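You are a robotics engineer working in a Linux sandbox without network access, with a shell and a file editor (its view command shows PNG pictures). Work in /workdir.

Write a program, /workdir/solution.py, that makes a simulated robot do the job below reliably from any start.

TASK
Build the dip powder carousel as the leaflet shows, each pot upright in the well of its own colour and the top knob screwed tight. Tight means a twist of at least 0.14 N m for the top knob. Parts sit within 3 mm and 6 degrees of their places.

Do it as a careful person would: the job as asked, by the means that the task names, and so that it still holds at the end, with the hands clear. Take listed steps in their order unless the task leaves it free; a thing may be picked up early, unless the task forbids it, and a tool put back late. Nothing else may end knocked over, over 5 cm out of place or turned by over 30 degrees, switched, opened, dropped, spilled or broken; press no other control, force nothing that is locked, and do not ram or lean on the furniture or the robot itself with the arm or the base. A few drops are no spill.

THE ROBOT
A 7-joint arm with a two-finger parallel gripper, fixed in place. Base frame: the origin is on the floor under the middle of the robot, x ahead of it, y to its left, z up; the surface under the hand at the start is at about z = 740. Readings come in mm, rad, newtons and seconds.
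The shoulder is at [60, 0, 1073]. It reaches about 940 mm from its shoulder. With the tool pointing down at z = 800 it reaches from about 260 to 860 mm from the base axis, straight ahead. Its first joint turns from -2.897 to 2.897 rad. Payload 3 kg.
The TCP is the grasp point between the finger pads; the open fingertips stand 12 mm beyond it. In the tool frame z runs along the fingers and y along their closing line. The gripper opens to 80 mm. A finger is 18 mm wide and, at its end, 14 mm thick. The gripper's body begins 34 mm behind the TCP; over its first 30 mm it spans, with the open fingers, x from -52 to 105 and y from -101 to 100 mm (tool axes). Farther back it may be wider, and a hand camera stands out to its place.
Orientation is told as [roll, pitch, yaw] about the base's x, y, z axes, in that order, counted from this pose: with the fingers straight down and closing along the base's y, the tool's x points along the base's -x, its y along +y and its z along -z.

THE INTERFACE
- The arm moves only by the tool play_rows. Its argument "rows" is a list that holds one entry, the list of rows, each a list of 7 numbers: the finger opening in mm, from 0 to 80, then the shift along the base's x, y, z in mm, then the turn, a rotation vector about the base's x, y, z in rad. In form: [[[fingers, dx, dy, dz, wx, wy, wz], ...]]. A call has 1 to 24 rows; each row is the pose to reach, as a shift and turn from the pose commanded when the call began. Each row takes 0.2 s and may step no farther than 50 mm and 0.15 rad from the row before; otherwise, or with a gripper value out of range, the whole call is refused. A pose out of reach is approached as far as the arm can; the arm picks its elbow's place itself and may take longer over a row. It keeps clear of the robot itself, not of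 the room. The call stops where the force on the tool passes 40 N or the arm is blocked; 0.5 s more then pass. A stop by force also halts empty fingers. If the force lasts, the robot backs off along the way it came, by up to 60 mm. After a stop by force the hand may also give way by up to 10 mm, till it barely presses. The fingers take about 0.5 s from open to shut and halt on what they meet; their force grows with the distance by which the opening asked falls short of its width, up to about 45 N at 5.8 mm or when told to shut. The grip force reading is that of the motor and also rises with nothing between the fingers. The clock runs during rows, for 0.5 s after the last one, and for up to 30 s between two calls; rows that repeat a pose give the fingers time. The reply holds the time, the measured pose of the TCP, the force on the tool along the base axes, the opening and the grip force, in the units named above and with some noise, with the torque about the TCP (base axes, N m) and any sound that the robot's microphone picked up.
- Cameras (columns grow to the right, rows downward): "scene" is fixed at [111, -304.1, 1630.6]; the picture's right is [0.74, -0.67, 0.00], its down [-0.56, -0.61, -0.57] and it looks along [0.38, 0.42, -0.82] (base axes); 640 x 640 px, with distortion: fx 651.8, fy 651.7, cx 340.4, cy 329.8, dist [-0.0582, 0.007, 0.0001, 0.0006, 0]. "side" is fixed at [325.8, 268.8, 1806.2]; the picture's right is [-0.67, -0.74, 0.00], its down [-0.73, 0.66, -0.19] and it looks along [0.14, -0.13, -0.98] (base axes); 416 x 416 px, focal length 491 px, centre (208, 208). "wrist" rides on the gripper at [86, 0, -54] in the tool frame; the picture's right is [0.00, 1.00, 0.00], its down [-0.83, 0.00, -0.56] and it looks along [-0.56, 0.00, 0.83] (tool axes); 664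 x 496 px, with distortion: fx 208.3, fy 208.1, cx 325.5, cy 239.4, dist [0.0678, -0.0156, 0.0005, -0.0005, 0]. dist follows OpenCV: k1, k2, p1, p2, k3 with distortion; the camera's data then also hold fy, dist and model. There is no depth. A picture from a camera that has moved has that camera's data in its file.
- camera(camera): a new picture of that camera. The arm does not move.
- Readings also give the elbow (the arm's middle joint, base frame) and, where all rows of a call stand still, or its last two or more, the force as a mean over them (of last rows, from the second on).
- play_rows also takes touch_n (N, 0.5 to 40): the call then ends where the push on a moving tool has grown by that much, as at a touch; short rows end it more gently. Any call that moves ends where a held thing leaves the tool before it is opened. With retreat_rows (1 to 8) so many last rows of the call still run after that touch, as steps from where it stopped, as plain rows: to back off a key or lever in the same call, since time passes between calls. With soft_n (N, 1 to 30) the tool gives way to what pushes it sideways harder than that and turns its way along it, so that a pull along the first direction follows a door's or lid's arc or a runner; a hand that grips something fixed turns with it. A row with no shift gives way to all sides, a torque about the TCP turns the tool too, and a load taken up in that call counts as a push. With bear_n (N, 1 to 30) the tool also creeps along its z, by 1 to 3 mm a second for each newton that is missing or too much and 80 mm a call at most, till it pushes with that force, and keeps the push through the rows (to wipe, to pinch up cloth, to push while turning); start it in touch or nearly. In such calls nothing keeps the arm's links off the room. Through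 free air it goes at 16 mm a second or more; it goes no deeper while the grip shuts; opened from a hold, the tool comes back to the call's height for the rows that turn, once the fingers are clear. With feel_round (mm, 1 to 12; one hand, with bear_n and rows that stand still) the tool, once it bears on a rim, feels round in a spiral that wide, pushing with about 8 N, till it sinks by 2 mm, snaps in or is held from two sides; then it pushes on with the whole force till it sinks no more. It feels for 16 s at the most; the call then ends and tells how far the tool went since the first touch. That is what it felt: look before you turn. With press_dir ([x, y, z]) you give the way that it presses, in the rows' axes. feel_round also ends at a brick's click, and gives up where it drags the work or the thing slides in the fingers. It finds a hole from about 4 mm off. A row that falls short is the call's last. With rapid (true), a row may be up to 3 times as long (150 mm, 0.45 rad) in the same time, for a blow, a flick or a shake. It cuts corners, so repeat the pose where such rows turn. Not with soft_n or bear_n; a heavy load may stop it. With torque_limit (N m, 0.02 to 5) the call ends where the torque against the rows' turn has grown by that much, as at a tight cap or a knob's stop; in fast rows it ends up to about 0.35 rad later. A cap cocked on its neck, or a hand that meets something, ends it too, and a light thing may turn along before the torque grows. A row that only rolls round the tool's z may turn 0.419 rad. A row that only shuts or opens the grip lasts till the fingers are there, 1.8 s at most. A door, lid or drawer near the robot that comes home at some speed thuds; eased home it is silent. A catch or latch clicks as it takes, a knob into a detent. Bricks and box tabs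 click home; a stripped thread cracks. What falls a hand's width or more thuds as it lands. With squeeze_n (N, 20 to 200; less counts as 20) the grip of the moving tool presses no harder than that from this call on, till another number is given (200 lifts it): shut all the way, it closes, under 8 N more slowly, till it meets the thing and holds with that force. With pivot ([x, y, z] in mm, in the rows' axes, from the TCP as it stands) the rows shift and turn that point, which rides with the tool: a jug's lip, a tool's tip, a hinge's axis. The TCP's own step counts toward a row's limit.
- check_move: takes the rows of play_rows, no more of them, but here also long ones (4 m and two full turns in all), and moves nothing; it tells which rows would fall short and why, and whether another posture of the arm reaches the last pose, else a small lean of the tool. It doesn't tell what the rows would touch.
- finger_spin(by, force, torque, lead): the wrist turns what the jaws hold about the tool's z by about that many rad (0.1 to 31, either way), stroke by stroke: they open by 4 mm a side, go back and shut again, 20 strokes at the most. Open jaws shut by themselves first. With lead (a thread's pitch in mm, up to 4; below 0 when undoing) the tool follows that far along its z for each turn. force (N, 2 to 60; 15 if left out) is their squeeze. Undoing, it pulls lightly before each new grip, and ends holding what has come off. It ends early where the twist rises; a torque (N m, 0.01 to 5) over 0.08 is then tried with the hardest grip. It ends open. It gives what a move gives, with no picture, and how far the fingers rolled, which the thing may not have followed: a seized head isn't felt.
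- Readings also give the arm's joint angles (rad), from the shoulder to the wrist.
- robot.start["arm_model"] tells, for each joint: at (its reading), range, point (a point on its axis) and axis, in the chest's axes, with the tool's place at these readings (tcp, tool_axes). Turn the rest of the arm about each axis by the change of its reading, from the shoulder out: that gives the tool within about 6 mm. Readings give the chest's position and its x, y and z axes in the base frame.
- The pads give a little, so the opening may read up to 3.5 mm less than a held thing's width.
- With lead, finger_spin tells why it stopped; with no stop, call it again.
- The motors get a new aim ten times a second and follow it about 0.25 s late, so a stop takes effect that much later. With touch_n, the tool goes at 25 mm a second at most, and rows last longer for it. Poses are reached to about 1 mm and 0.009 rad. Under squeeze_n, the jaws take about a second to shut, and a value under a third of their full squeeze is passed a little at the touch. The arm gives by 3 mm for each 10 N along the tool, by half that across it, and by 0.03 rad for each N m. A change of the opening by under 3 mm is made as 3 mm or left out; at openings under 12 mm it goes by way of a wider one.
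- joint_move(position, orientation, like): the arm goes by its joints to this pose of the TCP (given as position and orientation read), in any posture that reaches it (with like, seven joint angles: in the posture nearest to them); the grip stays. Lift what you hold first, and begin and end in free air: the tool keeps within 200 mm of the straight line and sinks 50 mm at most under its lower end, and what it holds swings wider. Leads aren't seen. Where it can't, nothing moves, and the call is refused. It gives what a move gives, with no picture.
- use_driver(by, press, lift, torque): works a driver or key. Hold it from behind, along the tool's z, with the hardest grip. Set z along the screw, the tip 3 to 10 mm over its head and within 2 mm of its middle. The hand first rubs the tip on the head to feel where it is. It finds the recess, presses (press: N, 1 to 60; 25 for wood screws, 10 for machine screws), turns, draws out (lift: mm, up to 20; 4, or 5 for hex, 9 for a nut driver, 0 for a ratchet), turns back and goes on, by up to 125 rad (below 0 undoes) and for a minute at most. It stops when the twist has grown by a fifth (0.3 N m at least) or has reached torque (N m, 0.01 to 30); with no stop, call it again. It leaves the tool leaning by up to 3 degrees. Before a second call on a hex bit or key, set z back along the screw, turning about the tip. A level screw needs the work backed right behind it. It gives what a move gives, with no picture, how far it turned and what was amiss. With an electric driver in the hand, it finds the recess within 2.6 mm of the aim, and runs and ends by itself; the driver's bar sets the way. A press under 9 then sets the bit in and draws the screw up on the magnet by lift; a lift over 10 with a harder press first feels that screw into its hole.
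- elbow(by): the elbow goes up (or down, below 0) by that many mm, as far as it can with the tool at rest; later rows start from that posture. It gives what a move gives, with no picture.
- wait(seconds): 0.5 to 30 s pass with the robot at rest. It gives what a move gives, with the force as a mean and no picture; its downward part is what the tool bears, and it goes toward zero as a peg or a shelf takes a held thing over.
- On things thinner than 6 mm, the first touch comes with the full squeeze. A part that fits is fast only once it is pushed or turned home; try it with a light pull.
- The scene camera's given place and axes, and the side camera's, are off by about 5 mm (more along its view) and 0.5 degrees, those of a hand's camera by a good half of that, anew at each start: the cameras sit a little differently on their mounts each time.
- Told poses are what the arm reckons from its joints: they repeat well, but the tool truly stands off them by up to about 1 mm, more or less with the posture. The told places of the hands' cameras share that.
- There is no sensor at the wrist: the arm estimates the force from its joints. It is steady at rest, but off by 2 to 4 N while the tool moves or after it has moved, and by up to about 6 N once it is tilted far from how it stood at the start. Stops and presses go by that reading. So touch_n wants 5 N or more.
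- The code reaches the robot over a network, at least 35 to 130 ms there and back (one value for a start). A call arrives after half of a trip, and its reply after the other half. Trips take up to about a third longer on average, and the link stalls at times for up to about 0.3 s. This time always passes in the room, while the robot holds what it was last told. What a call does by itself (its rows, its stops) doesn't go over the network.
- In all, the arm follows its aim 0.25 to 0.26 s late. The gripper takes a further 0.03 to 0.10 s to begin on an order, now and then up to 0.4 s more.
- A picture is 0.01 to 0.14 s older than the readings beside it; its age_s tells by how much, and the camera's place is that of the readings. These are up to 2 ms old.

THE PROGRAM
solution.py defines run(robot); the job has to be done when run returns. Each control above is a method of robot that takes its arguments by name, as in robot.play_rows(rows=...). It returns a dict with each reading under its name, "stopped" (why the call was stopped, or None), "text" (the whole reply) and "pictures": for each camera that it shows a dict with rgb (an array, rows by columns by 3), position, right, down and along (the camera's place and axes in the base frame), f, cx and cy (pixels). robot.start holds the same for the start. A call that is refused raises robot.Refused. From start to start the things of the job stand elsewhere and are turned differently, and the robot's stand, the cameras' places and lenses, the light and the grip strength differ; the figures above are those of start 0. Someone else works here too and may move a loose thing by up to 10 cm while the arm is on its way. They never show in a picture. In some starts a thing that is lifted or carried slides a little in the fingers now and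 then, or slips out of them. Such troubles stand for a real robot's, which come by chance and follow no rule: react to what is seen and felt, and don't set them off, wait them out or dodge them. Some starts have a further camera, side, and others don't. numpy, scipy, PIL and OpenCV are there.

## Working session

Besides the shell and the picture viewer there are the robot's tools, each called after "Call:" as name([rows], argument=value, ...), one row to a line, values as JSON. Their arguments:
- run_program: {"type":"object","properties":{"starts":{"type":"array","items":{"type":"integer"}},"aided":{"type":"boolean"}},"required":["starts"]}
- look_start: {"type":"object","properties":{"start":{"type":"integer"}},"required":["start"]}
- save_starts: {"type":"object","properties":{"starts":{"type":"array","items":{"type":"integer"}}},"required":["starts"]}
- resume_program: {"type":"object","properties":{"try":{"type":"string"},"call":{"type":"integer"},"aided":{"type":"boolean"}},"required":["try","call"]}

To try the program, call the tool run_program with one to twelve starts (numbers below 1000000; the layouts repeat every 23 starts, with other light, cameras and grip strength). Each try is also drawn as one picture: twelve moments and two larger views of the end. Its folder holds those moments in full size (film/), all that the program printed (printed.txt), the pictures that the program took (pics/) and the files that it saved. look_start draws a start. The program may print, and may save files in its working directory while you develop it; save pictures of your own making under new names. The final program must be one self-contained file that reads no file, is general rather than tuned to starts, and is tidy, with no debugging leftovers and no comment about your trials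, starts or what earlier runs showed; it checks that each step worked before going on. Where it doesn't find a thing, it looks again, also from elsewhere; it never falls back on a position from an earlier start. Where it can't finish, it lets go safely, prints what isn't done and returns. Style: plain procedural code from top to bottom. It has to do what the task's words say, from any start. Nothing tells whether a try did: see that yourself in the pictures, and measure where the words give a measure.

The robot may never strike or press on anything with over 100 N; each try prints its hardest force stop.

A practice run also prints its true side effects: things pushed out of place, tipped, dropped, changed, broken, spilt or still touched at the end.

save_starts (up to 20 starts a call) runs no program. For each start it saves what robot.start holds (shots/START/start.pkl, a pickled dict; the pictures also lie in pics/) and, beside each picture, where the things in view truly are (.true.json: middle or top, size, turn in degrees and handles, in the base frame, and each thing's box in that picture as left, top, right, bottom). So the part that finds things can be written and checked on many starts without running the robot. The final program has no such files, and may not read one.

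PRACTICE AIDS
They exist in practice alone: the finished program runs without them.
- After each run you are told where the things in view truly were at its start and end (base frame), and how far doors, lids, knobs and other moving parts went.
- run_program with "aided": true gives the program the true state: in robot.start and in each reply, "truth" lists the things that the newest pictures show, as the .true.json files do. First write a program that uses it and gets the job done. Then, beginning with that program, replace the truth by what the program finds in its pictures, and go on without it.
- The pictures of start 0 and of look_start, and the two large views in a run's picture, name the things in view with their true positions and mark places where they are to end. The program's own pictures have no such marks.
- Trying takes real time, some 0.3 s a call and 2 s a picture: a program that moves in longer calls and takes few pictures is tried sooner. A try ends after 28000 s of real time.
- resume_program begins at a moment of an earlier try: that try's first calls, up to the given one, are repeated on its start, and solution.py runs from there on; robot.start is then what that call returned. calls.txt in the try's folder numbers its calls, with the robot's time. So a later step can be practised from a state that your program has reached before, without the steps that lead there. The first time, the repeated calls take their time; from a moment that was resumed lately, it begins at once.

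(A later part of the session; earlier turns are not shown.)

```bash
cd /workdir && ls && wc -l src/*.py dev.py && cat src/a_head.py src/b_vision.py
```

```text
dev.py
dev_collect.py
exp_drop.py
fallen.py
lib0.py
lib1.py
lib2.py
mk.sh
off.py
pics
runs
shots
solution.py
src
src_v1
start0
t1.py
t10.py
t11.py
t12.py
t13.py
t14.py
t2.py
t3.py
t4.py
t5.py
t6.py
t7.py
t8.py
t9.py
tmp
tools.py
vis0.py
  133 src/a_head.py
  174 src/b_vision.py
  284 src/c_find.py
  207 src/d_move.py
  520 src/e_job.py
   48 dev.py
 1366 total
"""Build the dip powder carousel. Lengths are in mm, angles in rad, forces in N.

A thing's pose is the middle of its top face and its turn. A hand pose is the
place of the TCP and the turn from the pose with the fingers straight down.
"""
from copy import copy
from functools import partial
from types import SimpleNamespace

import cv2
import numpy as np
from scipy.ndimage import gaussian_filter1d, maximum_filter
from scipy.optimize import least_squares, linear_sum_assignment
from scipy.spatial.transform import Rotation

UP = np.array([0.0, 0.0, 1.0])
FLAT = np.array([1.0, 1.0, 0.0])
TOOL_DOWN = np.diag([-1.0, 1.0, -1.0])
SHOULDER = np.array([60.0, 0.0, 1073.0])
TABLE, MAT = 740.0, 746.0

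# Radius and height of each kind of part.
SIZE = {"foot": (70, 124), "turntable": (82, 32), "pot": (20, 34), "sleeve": (11, 28), "knob": (15, 20)}
# Heights of the parts' tops in the finished carousel.
SEATED = {"foot": 864.0, "white turntable": 792.0, "sleeve": 820.0, "teal turntable": 852.0, "knob": 876.0}
WELL_CIRCLE, WELL_FLOOR, WELL_WALL = 57.0, 27.0, 9.0
THREAD_PITCH, KNOB_TORQUE = 1.25, 0.22
LEAFLET_WIDTH, LEAFLET_SLOPE = 420.0, np.radians(60)

# The leaflet's order, which also runs clockwise round each turntable.
WELLS = {"white turntable": ["purple", "blue", "green", "yellow", "orange", "red"],
         "teal turntable": ["black", "grey", "brown", "beige", "pink", "white"]}
# Colours as fractions of the white of a lid.
WOOD, TEAL = np.array([0.733, 0.614, 0.471]), np.array([0.31, 0.65, 0.63])
COLOURS = {"purple": (0.53, 0.33, 0.72), "blue": (0.26, 0.39, 0.81), "green": (0.29, 0.65, 0.33),
           "yellow": (1.01, 0.87, 0.24), "orange": (1.03, 0.52, 0.24), "red": (0.84, 0.24, 0.27),
           "black": (0.18, 0.18, 0.18), "grey": (0.51, 0.53, 0.55), "brown": (0.40, 0.26, 0.18),
           "beige": (0.83, 0.67, 0.51), "pink": (0.94, 0.59, 0.72), "white": (1.0, 1.0, 1.0)}

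# How each kind is gripped: depth of the TCP under its top, finger opening before and during the grip,
# the width that the fingers then read, and the most force. The pots break in a hard grip.
GRIP = {"turntable": SimpleNamespace(depth=3, open=46, shut=0, width=25.4, force=200),
        "pot": SimpleNamespace(depth=7, open=50, shut=35.5, width=38.0, force=20),
        "sleeve": SimpleNamespace(depth=3, open=44, shut=0, width=21.0, force=200),
        "knob": SimpleNamespace(depth=3, open=50, shut=0, width=28.8, force=200)}
RELEASE_OPENING, FINGERTIP = 45, 12
# Leans of the hand to try for a grip, and the most that it can lean close to the table.
LEANS, LEAN_RANGE = (-0.35, -0.2, 0, 0.16, 0.23, 0.3), (-1.05, 0.4)
# Heights of the TCP at which a load passes over the loose parts, and over everything.
LOW_HEIGHT, CLEAR_HEIGHT = 834.0, 915.0
# How far a measurement may take each kind from its known pose: x, y, z and the turns about them.
PLAY = {"foot": (8, 8, 0.3, 0.002, 0.002, 0.001), "turntable": (8, 8, 1, 0.01, 0.01, 0.1),
        "pot": (6, 6, 2, 0.1, 0.1, 0.001), "sleeve": (6, 6, 0.3, 0.01, 0.01, 0.001)}

arm = SimpleNamespace()
scene = SimpleNamespace()


# ---------------------------------------------------------------- geometry

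def unit(angle):
    return np.stack([np.cos(angle), np.sin(angle), np.zeros_like(angle, float)], -1)


def wrap(angle):
    return (angle + np.pi) % (2 * np.pi) - np.pi


def span(vector):
    """Length as seen from above."""
    return np.hypot(vector[..., 0], vector[..., 1])


def bearing(point, origin=SHOULDER):
    return np.arctan2(point[1] - origin[1], point[0] - origin[0])


def at_height(place, height):
    return place * FLAT + height * UP


def circle(count):
    return unit(np.arange(count) * 2 * np.pi / count)


def turned(heading, lean=0.0):
    """A turn about the vertical; with a lean, the hand's camera side goes down."""
    return Rotation.from_euler("xyz", [0, -lean, heading])


def heading_of(turn):
    _, _, z, w = turn.as_quat()
    return wrap(2 * np.arctan2(z, w))


def tilt_of(turn):
    return np.arccos(np.clip(turn.apply(UP)[2], -1, 1))


def new_thing(name, top, yaw=0.0):
    return SimpleNamespace(name=name, kind=name.split()[-1], top=np.array(top, float), turn=turned(yaw), filled=[])


def fallen(thing):
    return tilt_of(thing.turn) > 1


def middle_of(thing):
    return thing.top - thing.turn.apply(SIZE[thing.kind][1] / 2 * UP)


def well(turntable, colour):
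    """The middle of a well's floor."""
    angle = -WELLS[turntable.name].index(colour) * np.pi / 3
    return turntable.top + turntable.turn.apply(WELL_CIRCLE * unit(angle) - WELL_FLOOR * UP)


def solids(things):
    """Upright cylinders round these things, as rows of x, y, top, radius, height."""
    rows = []
    for thing in things:
        radius, height = SIZE[thing.kind]
        if thing.kind == "foot":
            rows += [[*thing.top, 4.5, height], [*thing.top - 104 * UP, 20, 20], [*thing.top - 110 * UP, radius, 14]]
        elif thing.kind == "turntable":
            rows += [[*thing.top, 13, height], [*thing.top - 18 * UP, radius, 14]]
            rows += [[*well(thing, colour) + 34 * UP, *SIZE["pot"]] for colour in thing.filled]
        else:
            tilt = tilt_of(thing.turn)
            rise = radius * np.sin(tilt) + height / 2 * abs(np.cos(tilt))
            spread = min(radius + height / 2 * np.sin(tilt), np.hypot(radius, height / 2))
            rows.append([*middle_of(thing) + rise * UP, spread, 2 * rise])
    return np.array(rows).reshape(-1, 5)


# ---------------------------------------------------------------- pictures

def make_view(picture):
    """A picture of the hand camera with all that is needed to interpret it."""
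    u, _, v = np.linalg.svd(np.array([picture["right"], picture["down"], picture["along"]], float))
    return SimpleNamespace(
        rgb=picture["rgb"].astype(np.float32) / scene.white, eye=np.array(picture["position"], float), axes=u @ v,
        focal=np.array([picture["f"], picture.get("fy", picture["f"])]), middle=np.array([picture["cx"], picture["cy"]]),
        dist=picture.get("dist", [0] * 5), tcp=arm.place, tool=arm.turn.as_matrix() @ TOOL_DOWN,
        opening=arm.reading["gripper_width"], held=solids([held_thing()] if arm.held else []))


def balance(views):
    """Scale the colours so that the table's wood looks the same in any light."""
    pixels = np.concatenate([view.rgb[:300:4, ::4].reshape(-1, 3) for view in views])
    red, green, blue = pixels.T
    wooden = (red > 1.3 * blue) & (green > 1.12 * blue) & (red > 1.05 * green) & (red < 1.4 * green)
    gain = (np.median(pixels[wooden], 0) / WOOD).astype(np.float32)
    scene.white = scene.white * gain
    for view in views:
        view.rgb /= gain


def project(view, points, mount=None):
    """Pixels of points, allowing for the camera's shift and turn on its mount."""
    mount = scene.mount if mount is None else mount
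    local = ((points - view.eye) @ view.axes.T - mount[:3]) @ Rotation.from_rotvec(mount[3:]).as_matrix()
    x, y = (local[..., i] / np.maximum(local[..., 2], 1) for i in (0, 1))
    k1, k2, p1, p2, k3 = view.dist
    r2 = np.minimum(x * x + y * y, 4.5)
    gain = 1 + r2 * (k1 + r2 * (k2 + r2 * k3))
    return view.middle + view.focal * np.stack([x * gain + 2 * p1 * x * y + p2 * (r2 + 2 * x * x),
                                                y * gain + 2 * p2 * x * y + p1 * (r2 + 2 * y * y)], -1)


def sample(view, pixels):
    grid = pixels.reshape(-1, pixels.shape[-2], 2).astype(np.float32)
    colours = cv2.remap(view.rgb, grid, None, cv2.INTER_CUBIC, borderMode=cv2.BORDER_REPLICATE)
    return np.maximum(colours.reshape(*pixels.shape[:-1], 3), 0.02)


def in_sight(view, points, blocks=()):
    """Which points lie in the picture, hidden neither by the hand nor by the cylinders."""
    pixels = project(view, points)
    seen = np.all((pixels > 4) & (pixels < np.array(view.rgb.shape[1::-1]) - 5), -1)
    eye, rays = (view.eye - view.tcp) @ view.tool, (points - view.eye) @ view.tool
    share = (10 - eye[0]) / np.minimum(rays[..., 0], -1e-6)
    side, depth = (eye[i] + share * rays[..., i] for i in (1, 2))
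    seen &= (share > 1) | (depth > 17) | ((depth > -22) & (abs(side) < view.opening / 2 * np.minimum(share, 0.8) / share.clip(0.8) - 2))
    rays = view.eye - points
    for *top, radius, height in [*view.held, *blocks]:
        offset = top - points
        low, high = (np.clip((offset[..., 2] - drop) / rays[..., 2], 0, 1) for drop in (height, 1.5))
        share = np.clip((offset * rays)[..., :2].sum(-1) / (span(rays) ** 2 + 1e-9), low, high)
        inside = (span(offset) < radius + 2) & (offset[..., 2] < height)
        seen &= inside | (high <= low) | (span(share[..., None] * rays - offset) > radius + 1)
    return seen


def hue(rgb):
    """Logarithms of red over green, of green over blue, and of the brightness."""
    red, green, blue = np.moveaxis(np.log(rgb), -1, 0)
    return red - green, green - blue, (red + green + blue) / 3


# ---------------------------------------------------------------- measuring a known thing

def ring(middle, radius, contrast, wall=0.0):
    """Points of a round edge across which the colour mix `contrast` falls outward."""
    return np.array([[*middle + radius * out, *out, *contrast, wall] for out in circle(32)])


def lid_rings(middle, colour):
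    inner = [] if colour == "white" else [ring(middle, 16.5, (-0.4, -0.4, -0.4))]
    return [ring(middle, 20, (0, 0, 1))] + inner


def outline(thing):
    """The edges by which a thing is measured, in its own frame."""
    if thing.kind == "pot":
        return np.concatenate(lid_rings(0 * UP, thing.name.split()[0]))
    if thing.kind == "foot":
        return np.concatenate([ring(-104 * UP, 20, (1.5, 0, -1.5)), ring(-116 * UP, 70, (-1, 0, 1))])
    if thing.kind == "sleeve":
        return ring(-1.0 * UP, 5.2, (-1, 0, 0))
    rings = []
    for colour in WELLS[thing.name]:
        floor = well(new_thing(thing.name, 0 * UP), colour)
        tint = np.array(COLOURS[colour]) - (TEAL if thing.name == "teal turntable" else np.mean(COLOURS[colour]))
        if colour in thing.filled:
            rings += lid_rings(floor + 34 * UP, colour)
        elif np.linalg.norm(tint) > 0.26:
            rings.append(ring(floor + 0.7 * UP, 15.75, tint / np.linalg.norm(tint), WELL_WALL))
    return np.concatenate(rings)


def match_edges(view, thing, reach, blocks):
    """Search up to `reach` pixels across the thing's outline for the edges in a picture."""
    model = outline(thing)
    points, out = thing.top + thing.turn.apply(model[:, :3]), thing.turn.apply(model[:, 3:6])
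    rays = view.eye - points
    over_wall = span(15.75 * out + rays * (model[:, 9] / rays[:, 2])[:, None]) < 20.5
    seen = over_wall & in_sight(view, points, blocks)
    match = SimpleNamespace(view=view, sought=seen.sum(), points=model[:0, :3], pixels=model[:0, :2], normals=model[:0, :2])
    if match.sought < 6:
        return match
    model, points, out = model[seen], points[seen], out[seen]
    pixels = project(view, points)
    along = project(view, points + np.cross(thing.turn.apply(UP), out) / 10) - pixels
    along /= np.linalg.norm(along, axis=1, keepdims=True)
    normals = along[:, ::-1] * [-1, 1]
    normals *= np.sign(((project(view, points + out / 10) - pixels) * normals).sum(1, keepdims=True))
    steps = np.arange(-reach - 2, reach + 2.1, 0.25)
    lines = pixels[:, None] + steps[:, None] * normals[:, None]
    colours = sum(sample(view, lines + shift * along[:, None]) for shift in (-1, 0, 1)) / 3
    fall = -4 * gaussian_filter1d(np.einsum("nsc,nc->ns", colours, model[:, 6:9]), 2, axis=1, order=1)
    peaks = (fall >= np.roll(fall, 1, 1)) & (fall >= np.roll(fall, -1, 1)) & (abs(steps) <= reach) & (fall > 0.012)
    best = np.argmax(peaks * np.sqrt(abs(fall)) * np.exp(-0.5 * (steps / reach) ** 2), 1)
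    found = peaks.any(1)
    before, at, after = (np.take_along_axis(fall, (best + k).clip(0)[:, None], 1)[:, 0] for k in (-1, 0, 1))
    shift = steps[best] + 0.125 * (before - after) / np.minimum(before - 2 * at + after, -1e-9)
    match.points, match.normals = model[found, :3], normals[found]
    match.pixels = (pixels + shift[:, None] * normals)[found]
    return match


def shifted(thing, change):
    thing = copy(thing)
    thing.top, thing.turn = thing.top + change[:3], Rotation.from_rotvec(change[3:]) * thing.turn
    return thing


def misfit(match, thing, mount=None):
    pixels = project(match.view, thing.top + match.points @ thing.turn.as_matrix().T, mount)
    return ((pixels - match.pixels) * match.normals).sum(1)


def fit(thing, views, play, reaches=(5, 3, 2, 1.5)):
    """The pose that fits the pictures best, within about `play` (x, y, z and three turns) of the given one.

    The result's `support` is the share of its outline that lies on edges, `sought` the amount in sight.
    """
    change, play = np.zeros(6), np.array(play, float)
    slack = 2.5 if thing.filled else 1.0
    others = [other for other in scene.things.values() if other.name != thing.name and span(other.top - thing.top) > 25]
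    others += [scene.things["foot"]] if thing.name in scene.done - {"foot"} else []
    for reach in np.maximum(reaches, 1.5 * slack):
        now = shifted(thing, change)
        matches = [match_edges(view, now, reach, solids(others + [now])) for view in views]

        def errors(share):
            moved = shifted(thing, share * play)
            misses = np.concatenate([misfit(match, moved) for match in matches]) * 3 / reach
            return np.r_[np.sign(misses) * np.sqrt(np.log1p(misses ** 2)), share]

        change = least_squares(errors, change / play, max_nfev=8).x * play
    thing = shifted(thing, change)
    thing.matches, thing.sought = matches, sum(match.sought for match in matches)
    thing.support = sum((abs(misfit(match, thing)) < slack).sum() for match in matches) / max(thing.sought, 16)
    return thing


def solve_mount(turntable, matches):
    """The camera's shift and turn on its mount, from pictures of a turntable that lies flat."""
    play = np.array([3, 3, 3, 0.006, 0.006, 0.006, 10, 10, 0.3, 0.002, 0.002, 0.1])

    def errors(share):
        moved = shifted(turntable, (share * play)[6:])
        return np.concatenate([misfit(match, moved, (share * play)[:6]) for match in matches] + [share])

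    result = least_squares(errors, np.zeros(12), loss="soft_l1")
    return result.x[:6] * play[:6], np.median(abs(result.fun))
```

```bash
cd /workdir && cat src/c_find.py
```

```text
# ---------------------------------------------------------------- finding things

def ground(middle, half, step, height):
    """A level grid of points; rows run along x and columns along y."""
    ticks = np.arange(-half, half + 1, step)
    return np.stack(np.broadcast_arrays(middle[0] + ticks[:, None], middle[1] + ticks, height), -1)


def moved_by(image, offset):
    """The image as read `offset` cells farther on."""
    matrix = np.array([[1, 0, -offset[1]], [0, 1, -offset[0]]], np.float32)
    return cv2.warpAffine(image.astype(np.float32), matrix, image.shape[::-1], borderMode=cv2.BORDER_REPLICATE)


def band_mean(image, inner, outer):
    """The mean round each cell between two radii, given in cells."""
    radii = span(ground(UP, int(outer) + 1, 1, 0))
    kernel = ((radii >= inner) & (radii <= outer)).astype(np.float32)
    return cv2.filter2D(image.astype(np.float32), -1, kernel / kernel.sum())


def summits(score, grid, least, apart):
    """Places and scores of the local maxima, best first."""
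    tops = (score == maximum_filter(score, apart)) & (score > least)
    order = np.argsort(-score[tops])
    return list(zip(grid[tops][order], score[tops][order]))


def in_work_zone(points):
    return (span(points - SHOULDER) > 220) & (span(points - SHOULDER) < 960)


def pooled(views, grid, measure, blocks=()):
    """A measure of colour on a grid, averaged over the views that see each point, and their number."""
    seen = np.array([in_sight(view, grid, blocks) & (span(grid - view.eye) < 1.5 * (view.eye - grid)[..., 2]) for view in views])
    values = np.array([measure(*hue(sample(view, project(view, grid)))) for view in views])
    return (values * seen).sum(0) / np.maximum(seen.sum(0), 1), seen.sum(0)


def is_pale(rg, gb, light):
    return (abs(rg - 0.03) < 0.1) & (abs(gb - 0.03) < 0.13) & (light > -1.2)


def is_plum(rg, gb, light):
    return (abs(rg - 0.11) < 0.11) & (abs(gb + 0.13) < 0.13) & (light < -0.7)


def is_copper(rg, gb, light):
    return np.clip((rg - 0.75 * gb - 0.03) / 0.05, 0, 1) * (abs(gb - 0.21) < 0.15) * (rg < 0.45) * (light > -1.6)


def is_like(colour, rg, gb, light):
    wanted = hue(0.75 * np.array(COLOURS[colour]))
    return np.exp(-((rg - wanted[0]) / 0.25) ** 2 - ((gb - wanted[1]) / 0.25) ** 2 - ((light - wanted[2]) / 0.8) ** 2)


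def nearest(views, place):
    return sorted(views, key=lambda view: span(view.eye - place) + 500 * ~in_sight(view, place))[:3]


def best_fit(guesses, views, play):
    fits = [fit(guess, nearest(views, guess.top), play, (8, 5, 3, 2, 1.5)) for guess in guesses]
    return max((thing for thing in fits if thing.support > 0.5), key=lambda thing: thing.support, default=None)


def find_foot(views, middle, half):
    grid = ground(middle, half, 4, TABLE + 10)
    share, _ = pooled(views, grid, is_plum)
    score = (band_mean(share, 0, 17) - band_mean(share, 19, 23)) * in_work_zone(grid)
    guesses = [new_thing("foot", place + 114 * UP) for place, _ in summits(score, grid, 0.15, 25)[:3]]
    return best_fit(guesses, views, [15, 15, 1, 0.005, 0.005, 0.005])


def find_turntable(model, views, middle, half):
    """Search for a turntable at the model's height by the six colours of its wells or their pots."""
    spots = []
    for colour in WELLS[model.name]:
        grid = ground(middle, half, 4, well(model, colour)[2] + 34 * (colour in model.filled))
        share, _ = pooled(views, grid, partial(is_like, colour))
        spots.append(band_mean(share, 0, 3) - band_mean(share, 5, 7))
    yaws = np.arange(48) * np.pi / 24
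    scores = np.array([sum(moved_by(spot, WELL_CIRCLE / 4 * unit(yaw - index * np.pi / 3)) for index, spot in enumerate(spots))
                       for yaw in yaws])
    guesses = []
    for place, score in summits(scores.max(0) * in_work_zone(grid), grid, 0.6, 9)[:3]:
        yaw = yaws[scores[:, np.all(grid == place, -1)].argmax()]
        guesses.append(new_thing(model.name, place * FLAT + model.top * UP, yaw))
        guesses[-1].filled = model.filled
    return best_fit(guesses, views, [15, 15, 6, 0.06, 0.06, 0.2])


def lid_places(view):
    """Where a picture shows a pale ring of a lid's size."""
    grid = ground(view.eye, int(1.3 * (view.eye[2] - TABLE)), 2, TABLE + 37)
    pale = np.log(sample(view, project(view, grid)).min(-1))
    falls = [np.maximum(moved_by(pale, 8.3 * out), moved_by(pale, 9.5 * out)) - moved_by(pale, 12.5 * out) for out in circle(12)]
    score = np.sort(falls, axis=0)[1:5].mean(0) * in_sight(view, grid) * in_work_zone(grid)
    return summits(score, grid, 0.1, 13)


def colour_gaps(pot, views):
    """How far the lid is from each of the colours, in the picture with the least glare on it."""
    tints = []
    for view in views:
        disc, rim = (pot.top + pot.turn.apply(radius * circle(16)) for radius in (8, 18.2))
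        if in_sight(view, rim).mean() > 0.7:
            disc, rim = (np.median(sample(view, project(view, points)), 0) for points in (disc, rim))
            tints.append(disc / rim.mean())
    if not tints:
        return dict.fromkeys(COLOURS, 9.0)
    tint = np.array(hue(min(tints, key=np.prod)))
    glares = np.array([0, 0.02, 0.05, 0.1, 0.2])[:, None]
    gaps = {}
    for name, colour in COLOURS.items():
        shown = np.stack(hue(((1 - glares) * np.array(colour) ** 2.2 + glares) ** (1 / 2.2)), -1)
        gaps[name] = (np.linalg.norm((shown - tint) * [1, 1, 0.4], axis=1) + glares[:, 0]).min()
    return gaps


def on_levels(thing):
    """The thing as it would stand on the table and on the mat."""
    return [new_thing(thing.name, at_height(thing.top, level + SIZE[thing.kind][1])) for level in (TABLE, MAT)]


def find_pots(views, names):
    pots = []
    large = [thing for thing in scene.things.values() if thing.kind in ("turntable", "foot")]
    for place, _ in sorted(sum(map(lid_places, views), []), key=lambda summit: -summit[1])[:100]:
        if all(span(place - other.top) > (25 if other.kind == "pot" else 80) for other in pots + large):
            guess = new_thing("pot", place)
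            if colour_gaps(guess, nearest(views, place))["white"] < 0.15:
                guess.name = "white pot"
            pot = best_fit(on_levels(guess), views, [8, 8, 4, 0.2, 0.2, 0.001])
            if pot and pot.support > 0.72 and abs(pot.top[2] - TABLE - 37) < 9:
                pots.append(pot)
    gaps = np.array([[colour_gaps(pot, views)[name.split()[0]] for name in names] for pot in pots]).reshape(len(pots), len(names))
    named = []
    for row, column in zip(*linear_sum_assignment(np.minimum(gaps, 0.5))):
        pots[row].name = names[column]
        named += [pots[row]] if gaps[row, column] < 0.3 else []
    return named


def has_its_colour(pot, views):
    gaps = colour_gaps(pot, views)
    return gaps[pot.name.split()[0]] < min(gaps.values()) + 0.15


def find_in_well(name, turntable, views):
    """The pot if it stands in its well or leans on the well's wall."""
    top = well(turntable, name.split()[0]) + SIZE["pot"][1] * UP
    guesses = [new_thing(name, top + offset) for offset in [0 * UP, *(9 * circle(6) + 4 * UP)]]
    pot = best_fit(guesses, views, [8, 8, 4, 0.2, 0.2, 0.001])
    return pot if pot and pot.support > 0.65 and abs(pot.top[2] - top[2] - 3) < 8 and has_its_colour(pot, views) else None


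def pot_skin(colour):
    """Points on a pot about its middle, with their normals, their hues and whether they are of the white lid."""
    rows = []
    for out in circle(12):
        lid = [(19 * out + 14.5 * UP, out), (19 * out + 8.5 * UP, out), (18.3 * out + 16 * UP, UP)]
        body = [(18 * out + height * UP, out) for height in (3, -6, -14.5)]
        body += [(13.5 * out + 16 * UP, UP), (16.5 * out - 16 * UP, -UP)]
        for shown, points in (("white", lid), (colour, body)):
            rows += [[*point, *normal, *hue(np.array(COLOURS[shown])), points is lid] for point, normal in points]
    return np.array(rows)


def likeness(skin, middles, turns, views):
    """How well pots in these poses agree with the pictures, in their colours and in their silhouettes."""
    points, normals = (np.einsum("nij,pj->npi", turns.as_matrix(), skin[:, k:k + 3]) for k in (0, 3))
    points, parts = points + middles[:, None], skin[:, 9:] == [1, 0]
    slack = 0.08 + 0.3 * span(skin[:, 6:9])[:, None] * FLAT + 0.25 * UP
    sums = 0
    for view in views:
        rays = view.eye - points
        facing = (normals * rays).sum(-1) / np.linalg.norm(rays, axis=-1)
        shown, beside = (np.stack(hue(sample(view, project(view, points + gap * normals))), -1) for gap in (0, 5))
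        face, edge = (facing - 0.1).clip(0) * (normals[..., 2] > -0.3), (0.4 - abs(facing)).clip(0)
        errors = shown - skin[:, 6:9] - 0.3 * normals[..., 2:] * UP
        errors -= np.average(errors[..., 2], 1, face).clip(-0.9, -0.2)[:, None, None] * UP
        contrast = np.tanh(np.linalg.norm((shown - beside) * [5, 5, 3], axis=-1))
        sums += np.array([face / (1 + ((errors / slack) ** 4).sum(-1)), face, edge * contrast, edge]) @ parts
    colours, edges = sums[0] / (sums[1] + 0.1), sums[2] / (sums[3] + 0.1)
    return (colours ** (sums[1] / sums[1].sum(1, keepdims=True)).clip(0.15, 0.6)).prod(1) * np.sqrt(edges.prod(1))


def fit_fallen(name, place, views, spread):
    """The pot as it would best lie or stand on its lid near a place, by a narrowing random search."""
    random, skin, fits = np.random.default_rng(0), pot_skin(name.split()[0]), []
    for tilt, rise in ((np.pi / 2, 20), (np.pi, 17)):
        poses = np.c_[np.tile(at_height(place, TABLE + 3 + rise), (24, 1)), np.arange(24) * np.pi / 12]
        for scale in 0.55 ** np.arange(6):
            poses = np.repeat(poses, 10, 0) + scale * random.normal(size=(240, 4)) * [spread, spread, 2, 0.3]
            poses[:, 2] = poses[:, 2].clip(TABLE + rise, MAT + rise)
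            turns = Rotation.from_euler("yz", np.c_[np.full(240, tilt), poses[:, 3]])
            scores = likeness(skin, poses[:, :3], turns, views)
            best = np.argsort(-scores)[:24]
            poses = poses[best]
        pot = new_thing(name, poses[0, :3] + turns[best[0]].apply(17 * UP))
        pot.turn, pot.support = turns[best[0]], scores.max()
        fits.append(pot)
    return max(fits, key=lambda pot: pot.support)


def find_fallen(name, views, middle, half):
    """Search for a pot that lies on its side or stands on its lid."""
    grid = ground(middle, half, 4, TABLE + 38)
    free = in_work_zone(grid) & (off_leaflet(grid) > 15) & (free_radius(grid) > 4)
    pots = []
    for measure_colour, count in ((partial(is_like, name.split()[0]), 4), (is_pale, 6)):
        share = pooled(views, grid, measure_colour)[0] * free
        for place, _ in summits((band_mean(share, 0, 3) - band_mean(share, 7, 10)) * free, grid, 0.1, 9)[:count]:
            pots.append(fit_fallen(name, place, nearest(views, place), 9))
    pots = [pot for pot in pots if pot.support > 0.3 and free_radius(middle_of(pot)) > 4]
    return max(pots, key=lambda pot: pot.support, default=None)


def free_radius(points):
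    """How far points lie from the nearest thing, as seen from above."""
    blocks = solids(scene.things.values())
    return (span(points[..., None, :] - blocks[:, :3]) - blocks[:, 3]).min(-1)


def off_leaflet(points):
    """How far points lie in front of the leaflet or beside it."""
    offset = points - scene.leaflet.foot
    in_front = offset[..., 2] * np.cos(LEAFLET_SLOPE) - offset @ scene.leaflet.away * np.sin(LEAFLET_SLOPE)
    return np.maximum(in_front, abs(offset @ np.cross(UP, scene.leaflet.away)) - LEAFLET_WIDTH / 2 - 15)


def copper_places(views, middle, half):
    """Where the tops of small copper things show, at about the height of `middle`."""
    grid = ground(middle, half, 2, middle[2])
    blocks = solids(thing for thing in scene.things.values() if thing.kind not in ("sleeve", "knob")) + [0, 0, 2, 1, 12]
    share, count = pooled(views, grid, is_copper, blocks)
    for x, y, _, radius, _ in blocks:
        share[span(grid - [x, y, 0]) < radius] = 0
    score = cv2.GaussianBlur(band_mean(share, 0, 6) - 1.3 * band_mean(share, 10, 14), (0, 0), 2)
    plain = in_work_zone(grid) & (off_leaflet(grid) > 20) & (count >= min(len(views), 2))
    return [place for place, _ in summits(score * plain, grid, 0.15, 15)]


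def find_copper(views, middle, half):
    """The sleeve, told by its dark bore, and the knob."""
    found = {}
    for place in copper_places(views, at_height(middle, TABLE + 26), half)[:3]:
        sleeve = best_fit(on_levels(new_thing("sleeve", place)), views, PLAY["sleeve"])
        thing = sleeve if sleeve and sleeve.support > 0.75 else new_thing("knob", at_height(place, MAT + 19))
        found.setdefault(thing.name, thing)
    return found.values()


def find_leaflet(views):
    """The middle of the leaflet's lower edge, and the direction in which it leans away."""
    grid = ground(SHOULDER + [400, 200, 0], 800, 5, TABLE)
    share, count = pooled(views, grid, is_pale, solids(scene.things.values()))
    best, leaflet = 0.3, None
    for angle in scene.middle + np.radians(np.arange(-70, 71, 2)):
        matrix = cv2.getRotationMatrix2D((160, 160), -np.degrees(angle), 1)
        paper = cv2.warpAffine(share.astype(np.float32), matrix, share.shape)
        strip, end = cv2.blur(paper, (int(LEAFLET_WIDTH / 5), 6)), cv2.blur(paper, (8, 6))
        score = moved_by(strip, (3, 0)) - moved_by(strip, (-3, 0))
        score -= (moved_by(end, (3, 47)) + moved_by(end, (3, -47))) / 4
        score[ground(0 * UP, 800, 5, 0)[..., 0] + (grid[160, 160] - SHOULDER) @ unit(angle) < 450] = 0
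        if score.max() > best:
            cell = np.unravel_index(score.argmax(), score.shape)
            best = score.max()
            leaflet = SimpleNamespace(foot=grid[160, 160] + turned(angle).apply(grid[cell] - grid[160, 160]), away=unit(angle))
    return leaflet


def measure(thing, views):
    """The thing as these pictures show it close to its known pose, or None if it is not there."""
    if thing.kind == "knob":
        places = [place for place in copper_places(views, thing.top - 2 * UP, 44) if span(place - thing.top) < 12]
        return new_thing("knob", places[0] + 2 * UP) if places else None
    if fallen(thing):
        found = fit_fallen(thing.name, middle_of(thing), views, 4)
        return found if found.support > 0.3 else None
    found = best_fit([thing], views, PLAY[thing.kind])
    return found if found and (thing.kind != "pot" or has_its_colour(found, views)) else None
```

```bash
cd /workdir && cat src/d_move.py dev.py off.py t14.py
```

```text
# ---------------------------------------------------------------- moving

def require(condition, trouble):
    if not condition:
        raise RuntimeError(trouble)


def read(reply):
    """Take in the readings of a call; notice if a held thing is gone."""
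    arm.reading, arm.place = reply, np.array(reply["position"], float)
    arm.turn = Rotation.from_euler("xyz", reply["orientation"])
    if arm.held and not grips(arm.held.kind):
        arm.held = None
        raise RuntimeError("it slipped out of the fingers")


def grips(kind):
    return abs(arm.reading["gripper_width"] - GRIP[kind].width) < 2.2 and arm.reading["grip_force"] > 4


def in_hand(load, place, turn):
    """Where a load, given in the frame of the hand's pose, is with the hand in this pose."""
    thing = copy(load)
    thing.top, thing.turn = place + turn.apply(load.top), turn * load.turn
    return thing


def held_thing():
    return in_hand(arm.held, arm.place, arm.turn)


def hold(thing):
    """Note how a thing sits in the fingers, which centre it between them."""
    arm.held = copy(thing)
    arm.held.top, arm.held.turn = arm.turn.inv().apply(thing.top - arm.place) * [1, 0, 1], arm.turn.inv() * thing.turn


def look():
    return make_view(arm.robot.camera(camera="wrist")["pictures"]["wrist"])


def play(poses, **options):
    """Run through hand poses; False if something stopped the hand."""
    for first in range(0, len(poses), 24):
        rows = [[arm.opening, *(place - arm.place), *(turn * arm.turn.inv()).as_rotvec()] for place, turn in poses[first:first + 24]]
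        read(arm.robot.play_rows(rows=[np.array(rows).tolist()], **options))
        require("out of reach" not in arm.reading["text"], "the arm fell short")
        if arm.reading["stopped"]:
            return False
    return True


def polar(place, turn, usual_twist):
    """A hand pose as bearing, distance, height, the wrist's twist and two tilts."""
    twist = wrap(heading_of(turn) - bearing(place) - usual_twist) + usual_twist
    tilts = (turned(-heading_of(turn)) * turn).as_rotvec()[:2]
    return np.r_[bearing(place), span(place - SHOULDER), place[2], twist, tilts]


def from_polar(angle, distance, height, twist, *tilts):
    return at_height(SHOULDER + distance * unit(angle), height), turned(angle + twist) * Rotation.from_rotvec([*tilts, 0])


def polar_ends(place, turn):
    """The hand's pose now and at a goal, with the twist counted so that the wrist stays within its range."""
    return polar(arm.place, arm.turn, -arm.reading["joint angles"][6]), polar(place, turn, 0.8)


def glide(place, turn, step=42, **options):
    """Move to a pose along an arc round the shoulder, by about `step` a row."""
    start, end = polar_ends(place, turn)
    way = end - start
    length = np.linalg.norm([way[0] * max(start[1], end[1]), way[1], way[2]])
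    count = int(max(length / step, (abs(way[0] + way[3]) + np.linalg.norm(way[4:])) / 0.12)) + 1
    return play([from_polar(*start + share * way) for share in np.minimum(np.arange(1, count + 3) / count, 1)], **options)


def settle(place, turn):
    for _ in range(2):
        if np.linalg.norm(place - arm.place) > 0.4 or (turn * arm.turn.inv()).magnitude() > 0.006:
            require(glide(place, turn, 3), "the hand is blocked")


def creep(place, turn, step=5):
    """Move slowly; False if the hand or its load touches something."""
    return glide(place, turn, step, touch_n=7)


def approach(place, turn):
    require(creep(place, turn), "something is in the way")
    settle(place, turn)


def rise():
    if arm.place[2] < CLEAR_HEIGHT - 5:
        require(glide(at_height(arm.place, CLEAR_HEIGHT), arm.turn, 20), "the hand is caught")


def travel(place, turn):
    """Go to a pose above everything, swinging round at the smaller distance to keep off the leaflet."""
    rise()
    distances = span(arm.place - SHOULDER), span(place - SHOULDER)
    if max(distances) > 700 and abs(bearing(place) - bearing(arm.place)) > 0.2:
        inward = distances[0] > distances[1]
        corner = at_height(SHOULDER + min(*distances, 700) * unit(bearing(arm.place if inward else place)), max(arm.place[2], place[2]))
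        require(glide(corner, arm.turn if inward else turn), "the way is blocked")
    require(glide(place, turn), "the way is blocked")
    if abs((arm.reading["elbow"] - SHOULDER) @ unit(bearing(place) + np.pi / 2)) > 70:
        read(arm.robot.elbow(by=100))


def set_fingers(opening, **options):
    arm.opening = opening
    play([(arm.place, arm.turn)] * 3, **options)


# ---------------------------------------------------------------- room for the hand

def reachable(place, turn):
    fingers = turn.apply(-UP)
    wrist = place - 210 * fingers - SHOULDER
    outward = wrist - (wrist @ fingers) * fingers
    in_range = -1.8 < polar(place, turn, 0.8)[3] < 3.35
    return in_range and span(place - SHOULDER) > 240 and np.linalg.norm(wrist - 88 * outward / np.linalg.norm(outward)) < 710


def hand_points(opening):
    """Points on the hand's hull in the frame of its pose: fingers, body, the box on its back and the camera."""
    half = opening / 2
    boxes = [(-25, 25, 0, 102, 34, 100), (25, 56, 0, 35, 46, 240), (-105, -25, 0, 26, 37, 90), (-118, -105, 0, 26, 60, 90),
             (-9, 9, half, half + 14, -12, 7), (-10, 10, half + 3, half + 20, 12, 18), (-11, 11, half + 6, half + 26, 22, 34)]
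    points = []
    for x0, x1, y0, y1, z0, z1 in boxes:
        xs, ys = (np.linspace(low, high, int((high - low) / 7) + 2) for low, high in ((x0, x1), (y0, y1)))
        points += [(x, side * y, z) for x in xs for y in ys for side in (-1, 1)
                   for z in (np.linspace(z0, z1, 4) if x in (x0, x1) or y == y1 else [z0])]
    return np.array(points)


def clearance(points, name):
    """The least distance of points from all things but the named one, the leaflet and the table."""
    blocks = solids(thing for thing in scene.things.values() if thing.name != name)
    beside = span(points[:, None] - blocks[:, :3]) - blocks[:, 3]
    gap = np.maximum(beside, points[:, None, 2] - blocks[:, 2]).min(initial=99)
    return min(gap, off_leaflet(points).min() - 10, 4 * (points[:, 2].min() - TABLE))


def roomiest(poses, opening, name, least=1):
    """The reachable pose with the most room for the hand at the least cost, or None."""
    hull = hand_points(opening)
    best, best_worth = None, -np.inf
    for pose in sorted(poses, key=lambda pose: pose.cost):
        if 10 - pose.cost > best_worth and all(reachable(at_height(pose.place, z), pose.turn) for z in (pose.place[2], CLEAR_HEIGHT)):
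            room = clearance(pose.place + pose.turn.apply(hull), name)
            if room > least and min(room, 10) - pose.cost > best_worth:
                best, best_worth = pose, min(room, 10) - pose.cost
    return best


def clear_route(start, end, radius):
    """A way over the table on which a load of this radius passes over few other things."""
    grid = ground((start + end) / 2, span(end - start) / 2 + 150, 8, CLEAR_HEIGHT + 30)
    distance, farthest = span(grid - SHOULDER), max(span(start - SHOULDER), span(end - SHOULDER), 720)
    barred = (grid @ scene.leaflet.away < scene.front) | (off_leaflet(grid) < 135) | (distance < 300) | (distance > farthest)
    cost = 1 + np.clip(radius + 15 - free_radius(grid), 0, 25) / 3 + 12 * barred
    cost[[0, -1]] = cost[:, [0, -1]] = np.inf
    cell, last = (np.unravel_index(span(grid - place).argmin(), cost.shape) for place in (start, end))
    moves = [(i, j) for i in (-1, 0, 1) for j in (-1, 0, 1) if i or j]
    total = np.full(cost.shape, np.inf)
    total[last] = 0
    for _ in range(2 * len(grid)):
        total = np.min([total] + [np.roll(total, move, (0, 1)) + cost * np.hypot(*move) for move in moves], 0)
    route = [start]
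    while cell != last:
        cell = min(((cell[0] + i, cell[1] + j) for i, j in moves), key=total.__getitem__)
        route.append(grid[cell])
    route = np.array(route + [end]) * FLAT
    route[1:-1] = gaussian_filter1d(route, 1.2, axis=0, mode="nearest")[1:-1]
    return route


def carry(place, turn):
    """Bring the load to a pose, keeping it low and over free ground as far as that can be done."""
    radius, height = SIZE[arm.held.kind]
    disc = ground(0 * UP, 80, 16, 0)
    disc = np.r_[disc[span(disc) < radius], radius * circle(24)]
    hull = np.r_[hand_points(GRIP[arm.held.kind].width), arm.held.top + arm.held.turn.apply(np.r_[disc, disc - height * UP])]
    route = clear_route(arm.place, place, radius)
    along = np.r_[0, np.cumsum(span(np.diff(route, axis=0)) + 1e-6)]
    start, end = polar_ends(place, turn)
    shares = np.linspace(0, 1, int(along[-1] / 28 + abs(end - start)[3:].sum() / 0.12) + 2)
    poses, needs = [], []
    for share in shares:
        point = np.array([np.interp(share * along[-1], along, column) for column in route.T])
        poses.append(from_polar(bearing(point), span(point - SHOULDER), 0, *(start + share * (end - start))[3:]))
        points = point + poses[-1][1].apply(hull)
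        levels = np.arange(LOW_HEIGHT, CLEAR_HEIGHT, 10)
        needs.append(next((z for z in levels if clearance(points + z * UP, None) > 14), CLEAR_HEIGHT))
    needs[0], needs[-1] = max(needs[0], arm.place[2]), max(needs[-1], place[2])
    rows_apart = abs(np.subtract.outer(*[np.arange(len(shares))] * 2))
    heights = (needs - 20 * (rows_apart - 1).clip(0)).max(1)
    require(glide(at_height(arm.place, heights[0]), arm.turn, 20), "it does not come free")
    poses = [(point + z * UP, turn) for (point, turn), z in zip(poses, heights)]
    require(play(poses[1:] + poses[-1:] * 2), "the way is blocked")
    approach(place, turn)


import pickle, sys, builtins
_n=[0]; _T={}; _log=open('log.txt','w')
def _tn(n): return n.replace(' powder','').replace('carousel ','').replace('spacer ','').replace('top ','')
def _L(*a): builtins.print(f"{arm.reading['clock']:.0f}",*a,file=_log,flush=True)
def print(*a): builtins.print(f"{arm.reading['clock']:.0f}",f'v{_n[0]}',*a); _L('##',*a)
np.set_printoptions(precision=1,suppress=True,linewidth=200)
def look():
    r=arm.robot.camera(camera="wrist"); _n[0]+=1
    pickle.dump({**arm.reading,**r,'state':(dict(vars(scene),things={k:_strip(t) for k,t in scene.things.items()}),arm.held and _strip(arm.held))},open(f'v{_n[0]}.pkl','wb'))
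    _T.clear(); _T.update({_tn(t['name']):t for t in r.get('truth',[])})
    s=''
    if arm.held and arm.held.name in _T:
        t=_T[arm.held.name]; h=held_thing(); c=h.top-h.turn.apply(UP)*SIZE[h.kind][1]/2
        s=f"held err {turned(-heading_of(arm.turn)).apply(t['centre']-c)} tilt {t['tilt']}"
    _L('look',_n[0],arm.place,s)
    return make_view(r["pictures"]["wrist"])
def _strip(t):
    t=copy(t); t.matches=None; return t
_read=read
def read(r):
    if r.get('stopped') or 'sound' in r['text'] or 'thud' in r['text']:
        arm.reading=r; _L('stop',r['position'],r['contact_force'],r['gripper_width'],r['grip_force'],str(r['stopped'])[:60],[l for l in r['text'].split('\n') if 'sound' in l or 'went' in l or 'thud' in l])
    h=arm.held
    try: _read(r)
    finally:
        T={_tn(t['name']):t for t in r.get('truth',[])}
        if h and h.name in T:
            t=T[h.name]; c=arm.place+arm.turn.apply(h.top)-(arm.turn*h.turn).apply(UP)*SIZE[h.kind][1]/2
            e=np.r_[turned(-heading_of(arm.turn)).apply(t['centre']-c),t['tilt']/2]
            if _E[0]!=h.name or np.abs(e-_E[1]).max()>2: _L('HELD',h.name,arm.place,'err',e[:3],'tilt',t['tilt'],'w',r['gripper_width']); _E[:]=h.name,e
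_E=[None,0]
def _wrap(f,after=None):
    def g(*a,**k):
        _L('>',f.__name__,*[x for x in a if isinstance(x,(str,float,int))]); o=f(*a,**k)
        if after: after(o,*a)
        return o
    return g
def _cmp(th):
    t=_T.get(th.name)
    if t: _L('  ',th.name,'err',th.top-th.turn.apply(UP)*SIZE[th.kind][1]/2-t['centre'],'tilt',round(np.degrees(tilt_of(th.turn))),t['tilt'],'yaw',round(np.degrees(wrap(heading_of(th.turn)-np.radians(t['yaw']+180))),1) if th.kind=='turntable' else '','sup',round(getattr(th,'support',0),2))
_co=close_on
def close_on(name,pose):
    _cmp(scene.things[name]); _L('   grip twist',round(np.degrees(wrap(pose.heading-bearing(arm.place)))),'lean',pose.lean); _co(name,pose); _L('   width',arm.reading['gripper_width'],arm.reading['grip_force'])
move_carousel=(lambda f:lambda p:(p and _cmp(p),f(p))[1])(move_carousel)
for _f in 'survey calibrate fit_turntable fit_pot fit_sleeve fit_knob set_aside feel_for_hole spin_turntable release carry let_go'.split(): globals()[_f]=_wrap(globals()[_f])
check_knob=(lambda f:lambda n:(f(n),_L('post_top',scene.post_top)))(check_knob)
import pickle,glob,json,os,time
exec(''.join(open(f).read() for f in sorted(glob.glob('/workdir/src/[a-e]_*.py'))))
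np.set_printoptions(precision=2,suppress=True,linewidth=220)
def reset():
    scene.white=np.ones(3,np.float32); scene.mount=np.zeros(6); scene.things={}; scene.done=set(); scene.leaflet=None; arm.held=None
def V(run,t):
    d=pickle.load(open(f'/workdir/runs/{run}/{t}.pkl','rb')); arm.reading=d; arm.place=np.array(d['position'],float); arm.turn=Rotation.from_euler('xyz',d['orientation'])
    v=make_view(d['pictures']['wrist']); v.truth={tname(t['name']):t for t in d['truth']}; return v
def tname(n): return n.replace(' powder','').replace('carousel ','').replace('spacer ','').replace('top ','')
def T2(t):
    n=tname(t['name']); top=np.array([*t['centre'][:2],t['centre'][2]+t['size'][2]/2])
    return new_thing(n,top,np.radians(t['yaw']+180))
def begin(run):
    reset(); vs=[V(run,f'sv{i}') for i in range(4)]; balance(vs); return vs
RUNS=[r.split('/')[-1] for r in sorted(glob.glob('/workdir/runs/006_*')+glob.glob('/workdir/runs/010_*'))]
def begin16(run):
    reset(); vs=[V(run,f'sv{i}') for i in range(14)]; balance(vs[:9])
    for v in vs[9:]: v.rgb/=scene.white
    scene.middle=(bearing(vs[1].tcp)+bearing(vs[2].tcp))/2
    T={}
    for v in vs: T.update(v.truth)
    return vs[:9],vs[9:],T
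R16=[r.split('/')[-1] for r in sorted(glob.glob('/workdir/runs/016_*'))]
def S(run,n,state=True):
    """load view n of a dev run, restoring the program's state"""
    run=glob.glob(f'/workdir/runs/{run}*')[0].split('/')[-1]
    d=pickle.load(open(f'/workdir/runs/{run}/v{n}.pkl','rb'))
    if state: vars(scene).update(d['state'][0])
    arm.held=d['state'][1]
    arm.reading=d; arm.place=np.array(d['position'],float); arm.turn=Rotation.from_euler('xyz',d['orientation'])
    v=make_view(d['pictures']['wrist']); v.truth={tname(t['name']):t for t in d.get('truth',[])}; v.raw=d['pictures']['wrist']['rgb']; return v
def draw(v,things,scale=2,crop=None,reach=3):
    from PIL import Image
    im=cv2.resize(np.ascontiguousarray(v.raw),None,fx=scale,fy=scale,interpolation=cv2.INTER_CUBIC)
    for th in things:
        m=outline(th); px=project(v,th.top+th.turn.apply(m[:,:3]))
        for p in px: cv2.circle(im,tuple(((p+.5)*scale-.5).round().astype(int)),1,(255,255,0),-1)
        mt=match_edges(v,th,reach,solids([th]))
        for p in mt.pixels: cv2.circle(im,tuple(((p+.5)*scale-.5).round().astype(int)),1,(255,0,0),-1)
    im=Image.fromarray(im)
    return im.crop([c*scale for c in crop]) if crop else im
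from off import *
from tools import sheet
from PIL import Image
# single-view pot check, positives and negatives
E=[];neg=0;t0=time.time()
for r in [f'018_start{i}' for i in (1,2,4,6)]:
    L=open(f'runs/{r}/log.txt').read().split('\n'); name=None
    for k,l in enumerate(L):
        if '> fit_pot' in l: name=l.split('fit_pot ')[1]
        if '> release 45' in l:
            n=[int(x.split()[2]) for x in L[k+1:k+9] if ' look ' in x][1]
            v=S(r,n); find_carousel(v); tt=top_part(); c=name.split()[0]; pot=find_in_well(name,tt,[v])
            if not pot: print('miss',r,n,name); continue
            off=pot.top-well(tt,c)-34*UP; E.append(np.r_[span(off),off[2],np.degrees(tilt_of(pot.turn)),pot.support])
            if span(off)>3 or abs(off[2])>3 or tilt_of(pot.turn)>.12: print(r,n,name,E[-1])
            i=WELLS[tt.name].index(c)
            if i<5:
                p=find_in_well(WELLS[tt.name][i+1]+' pot',tt,[v])
                if p: print('false',r,n,p.name,p.support,p.top-well(tt,p.name.split()[0])-34*UP)
print(np.mean(E,0),np.std(E,0),np.max(E,0),np.min(E,0),time.time()-t0)
```

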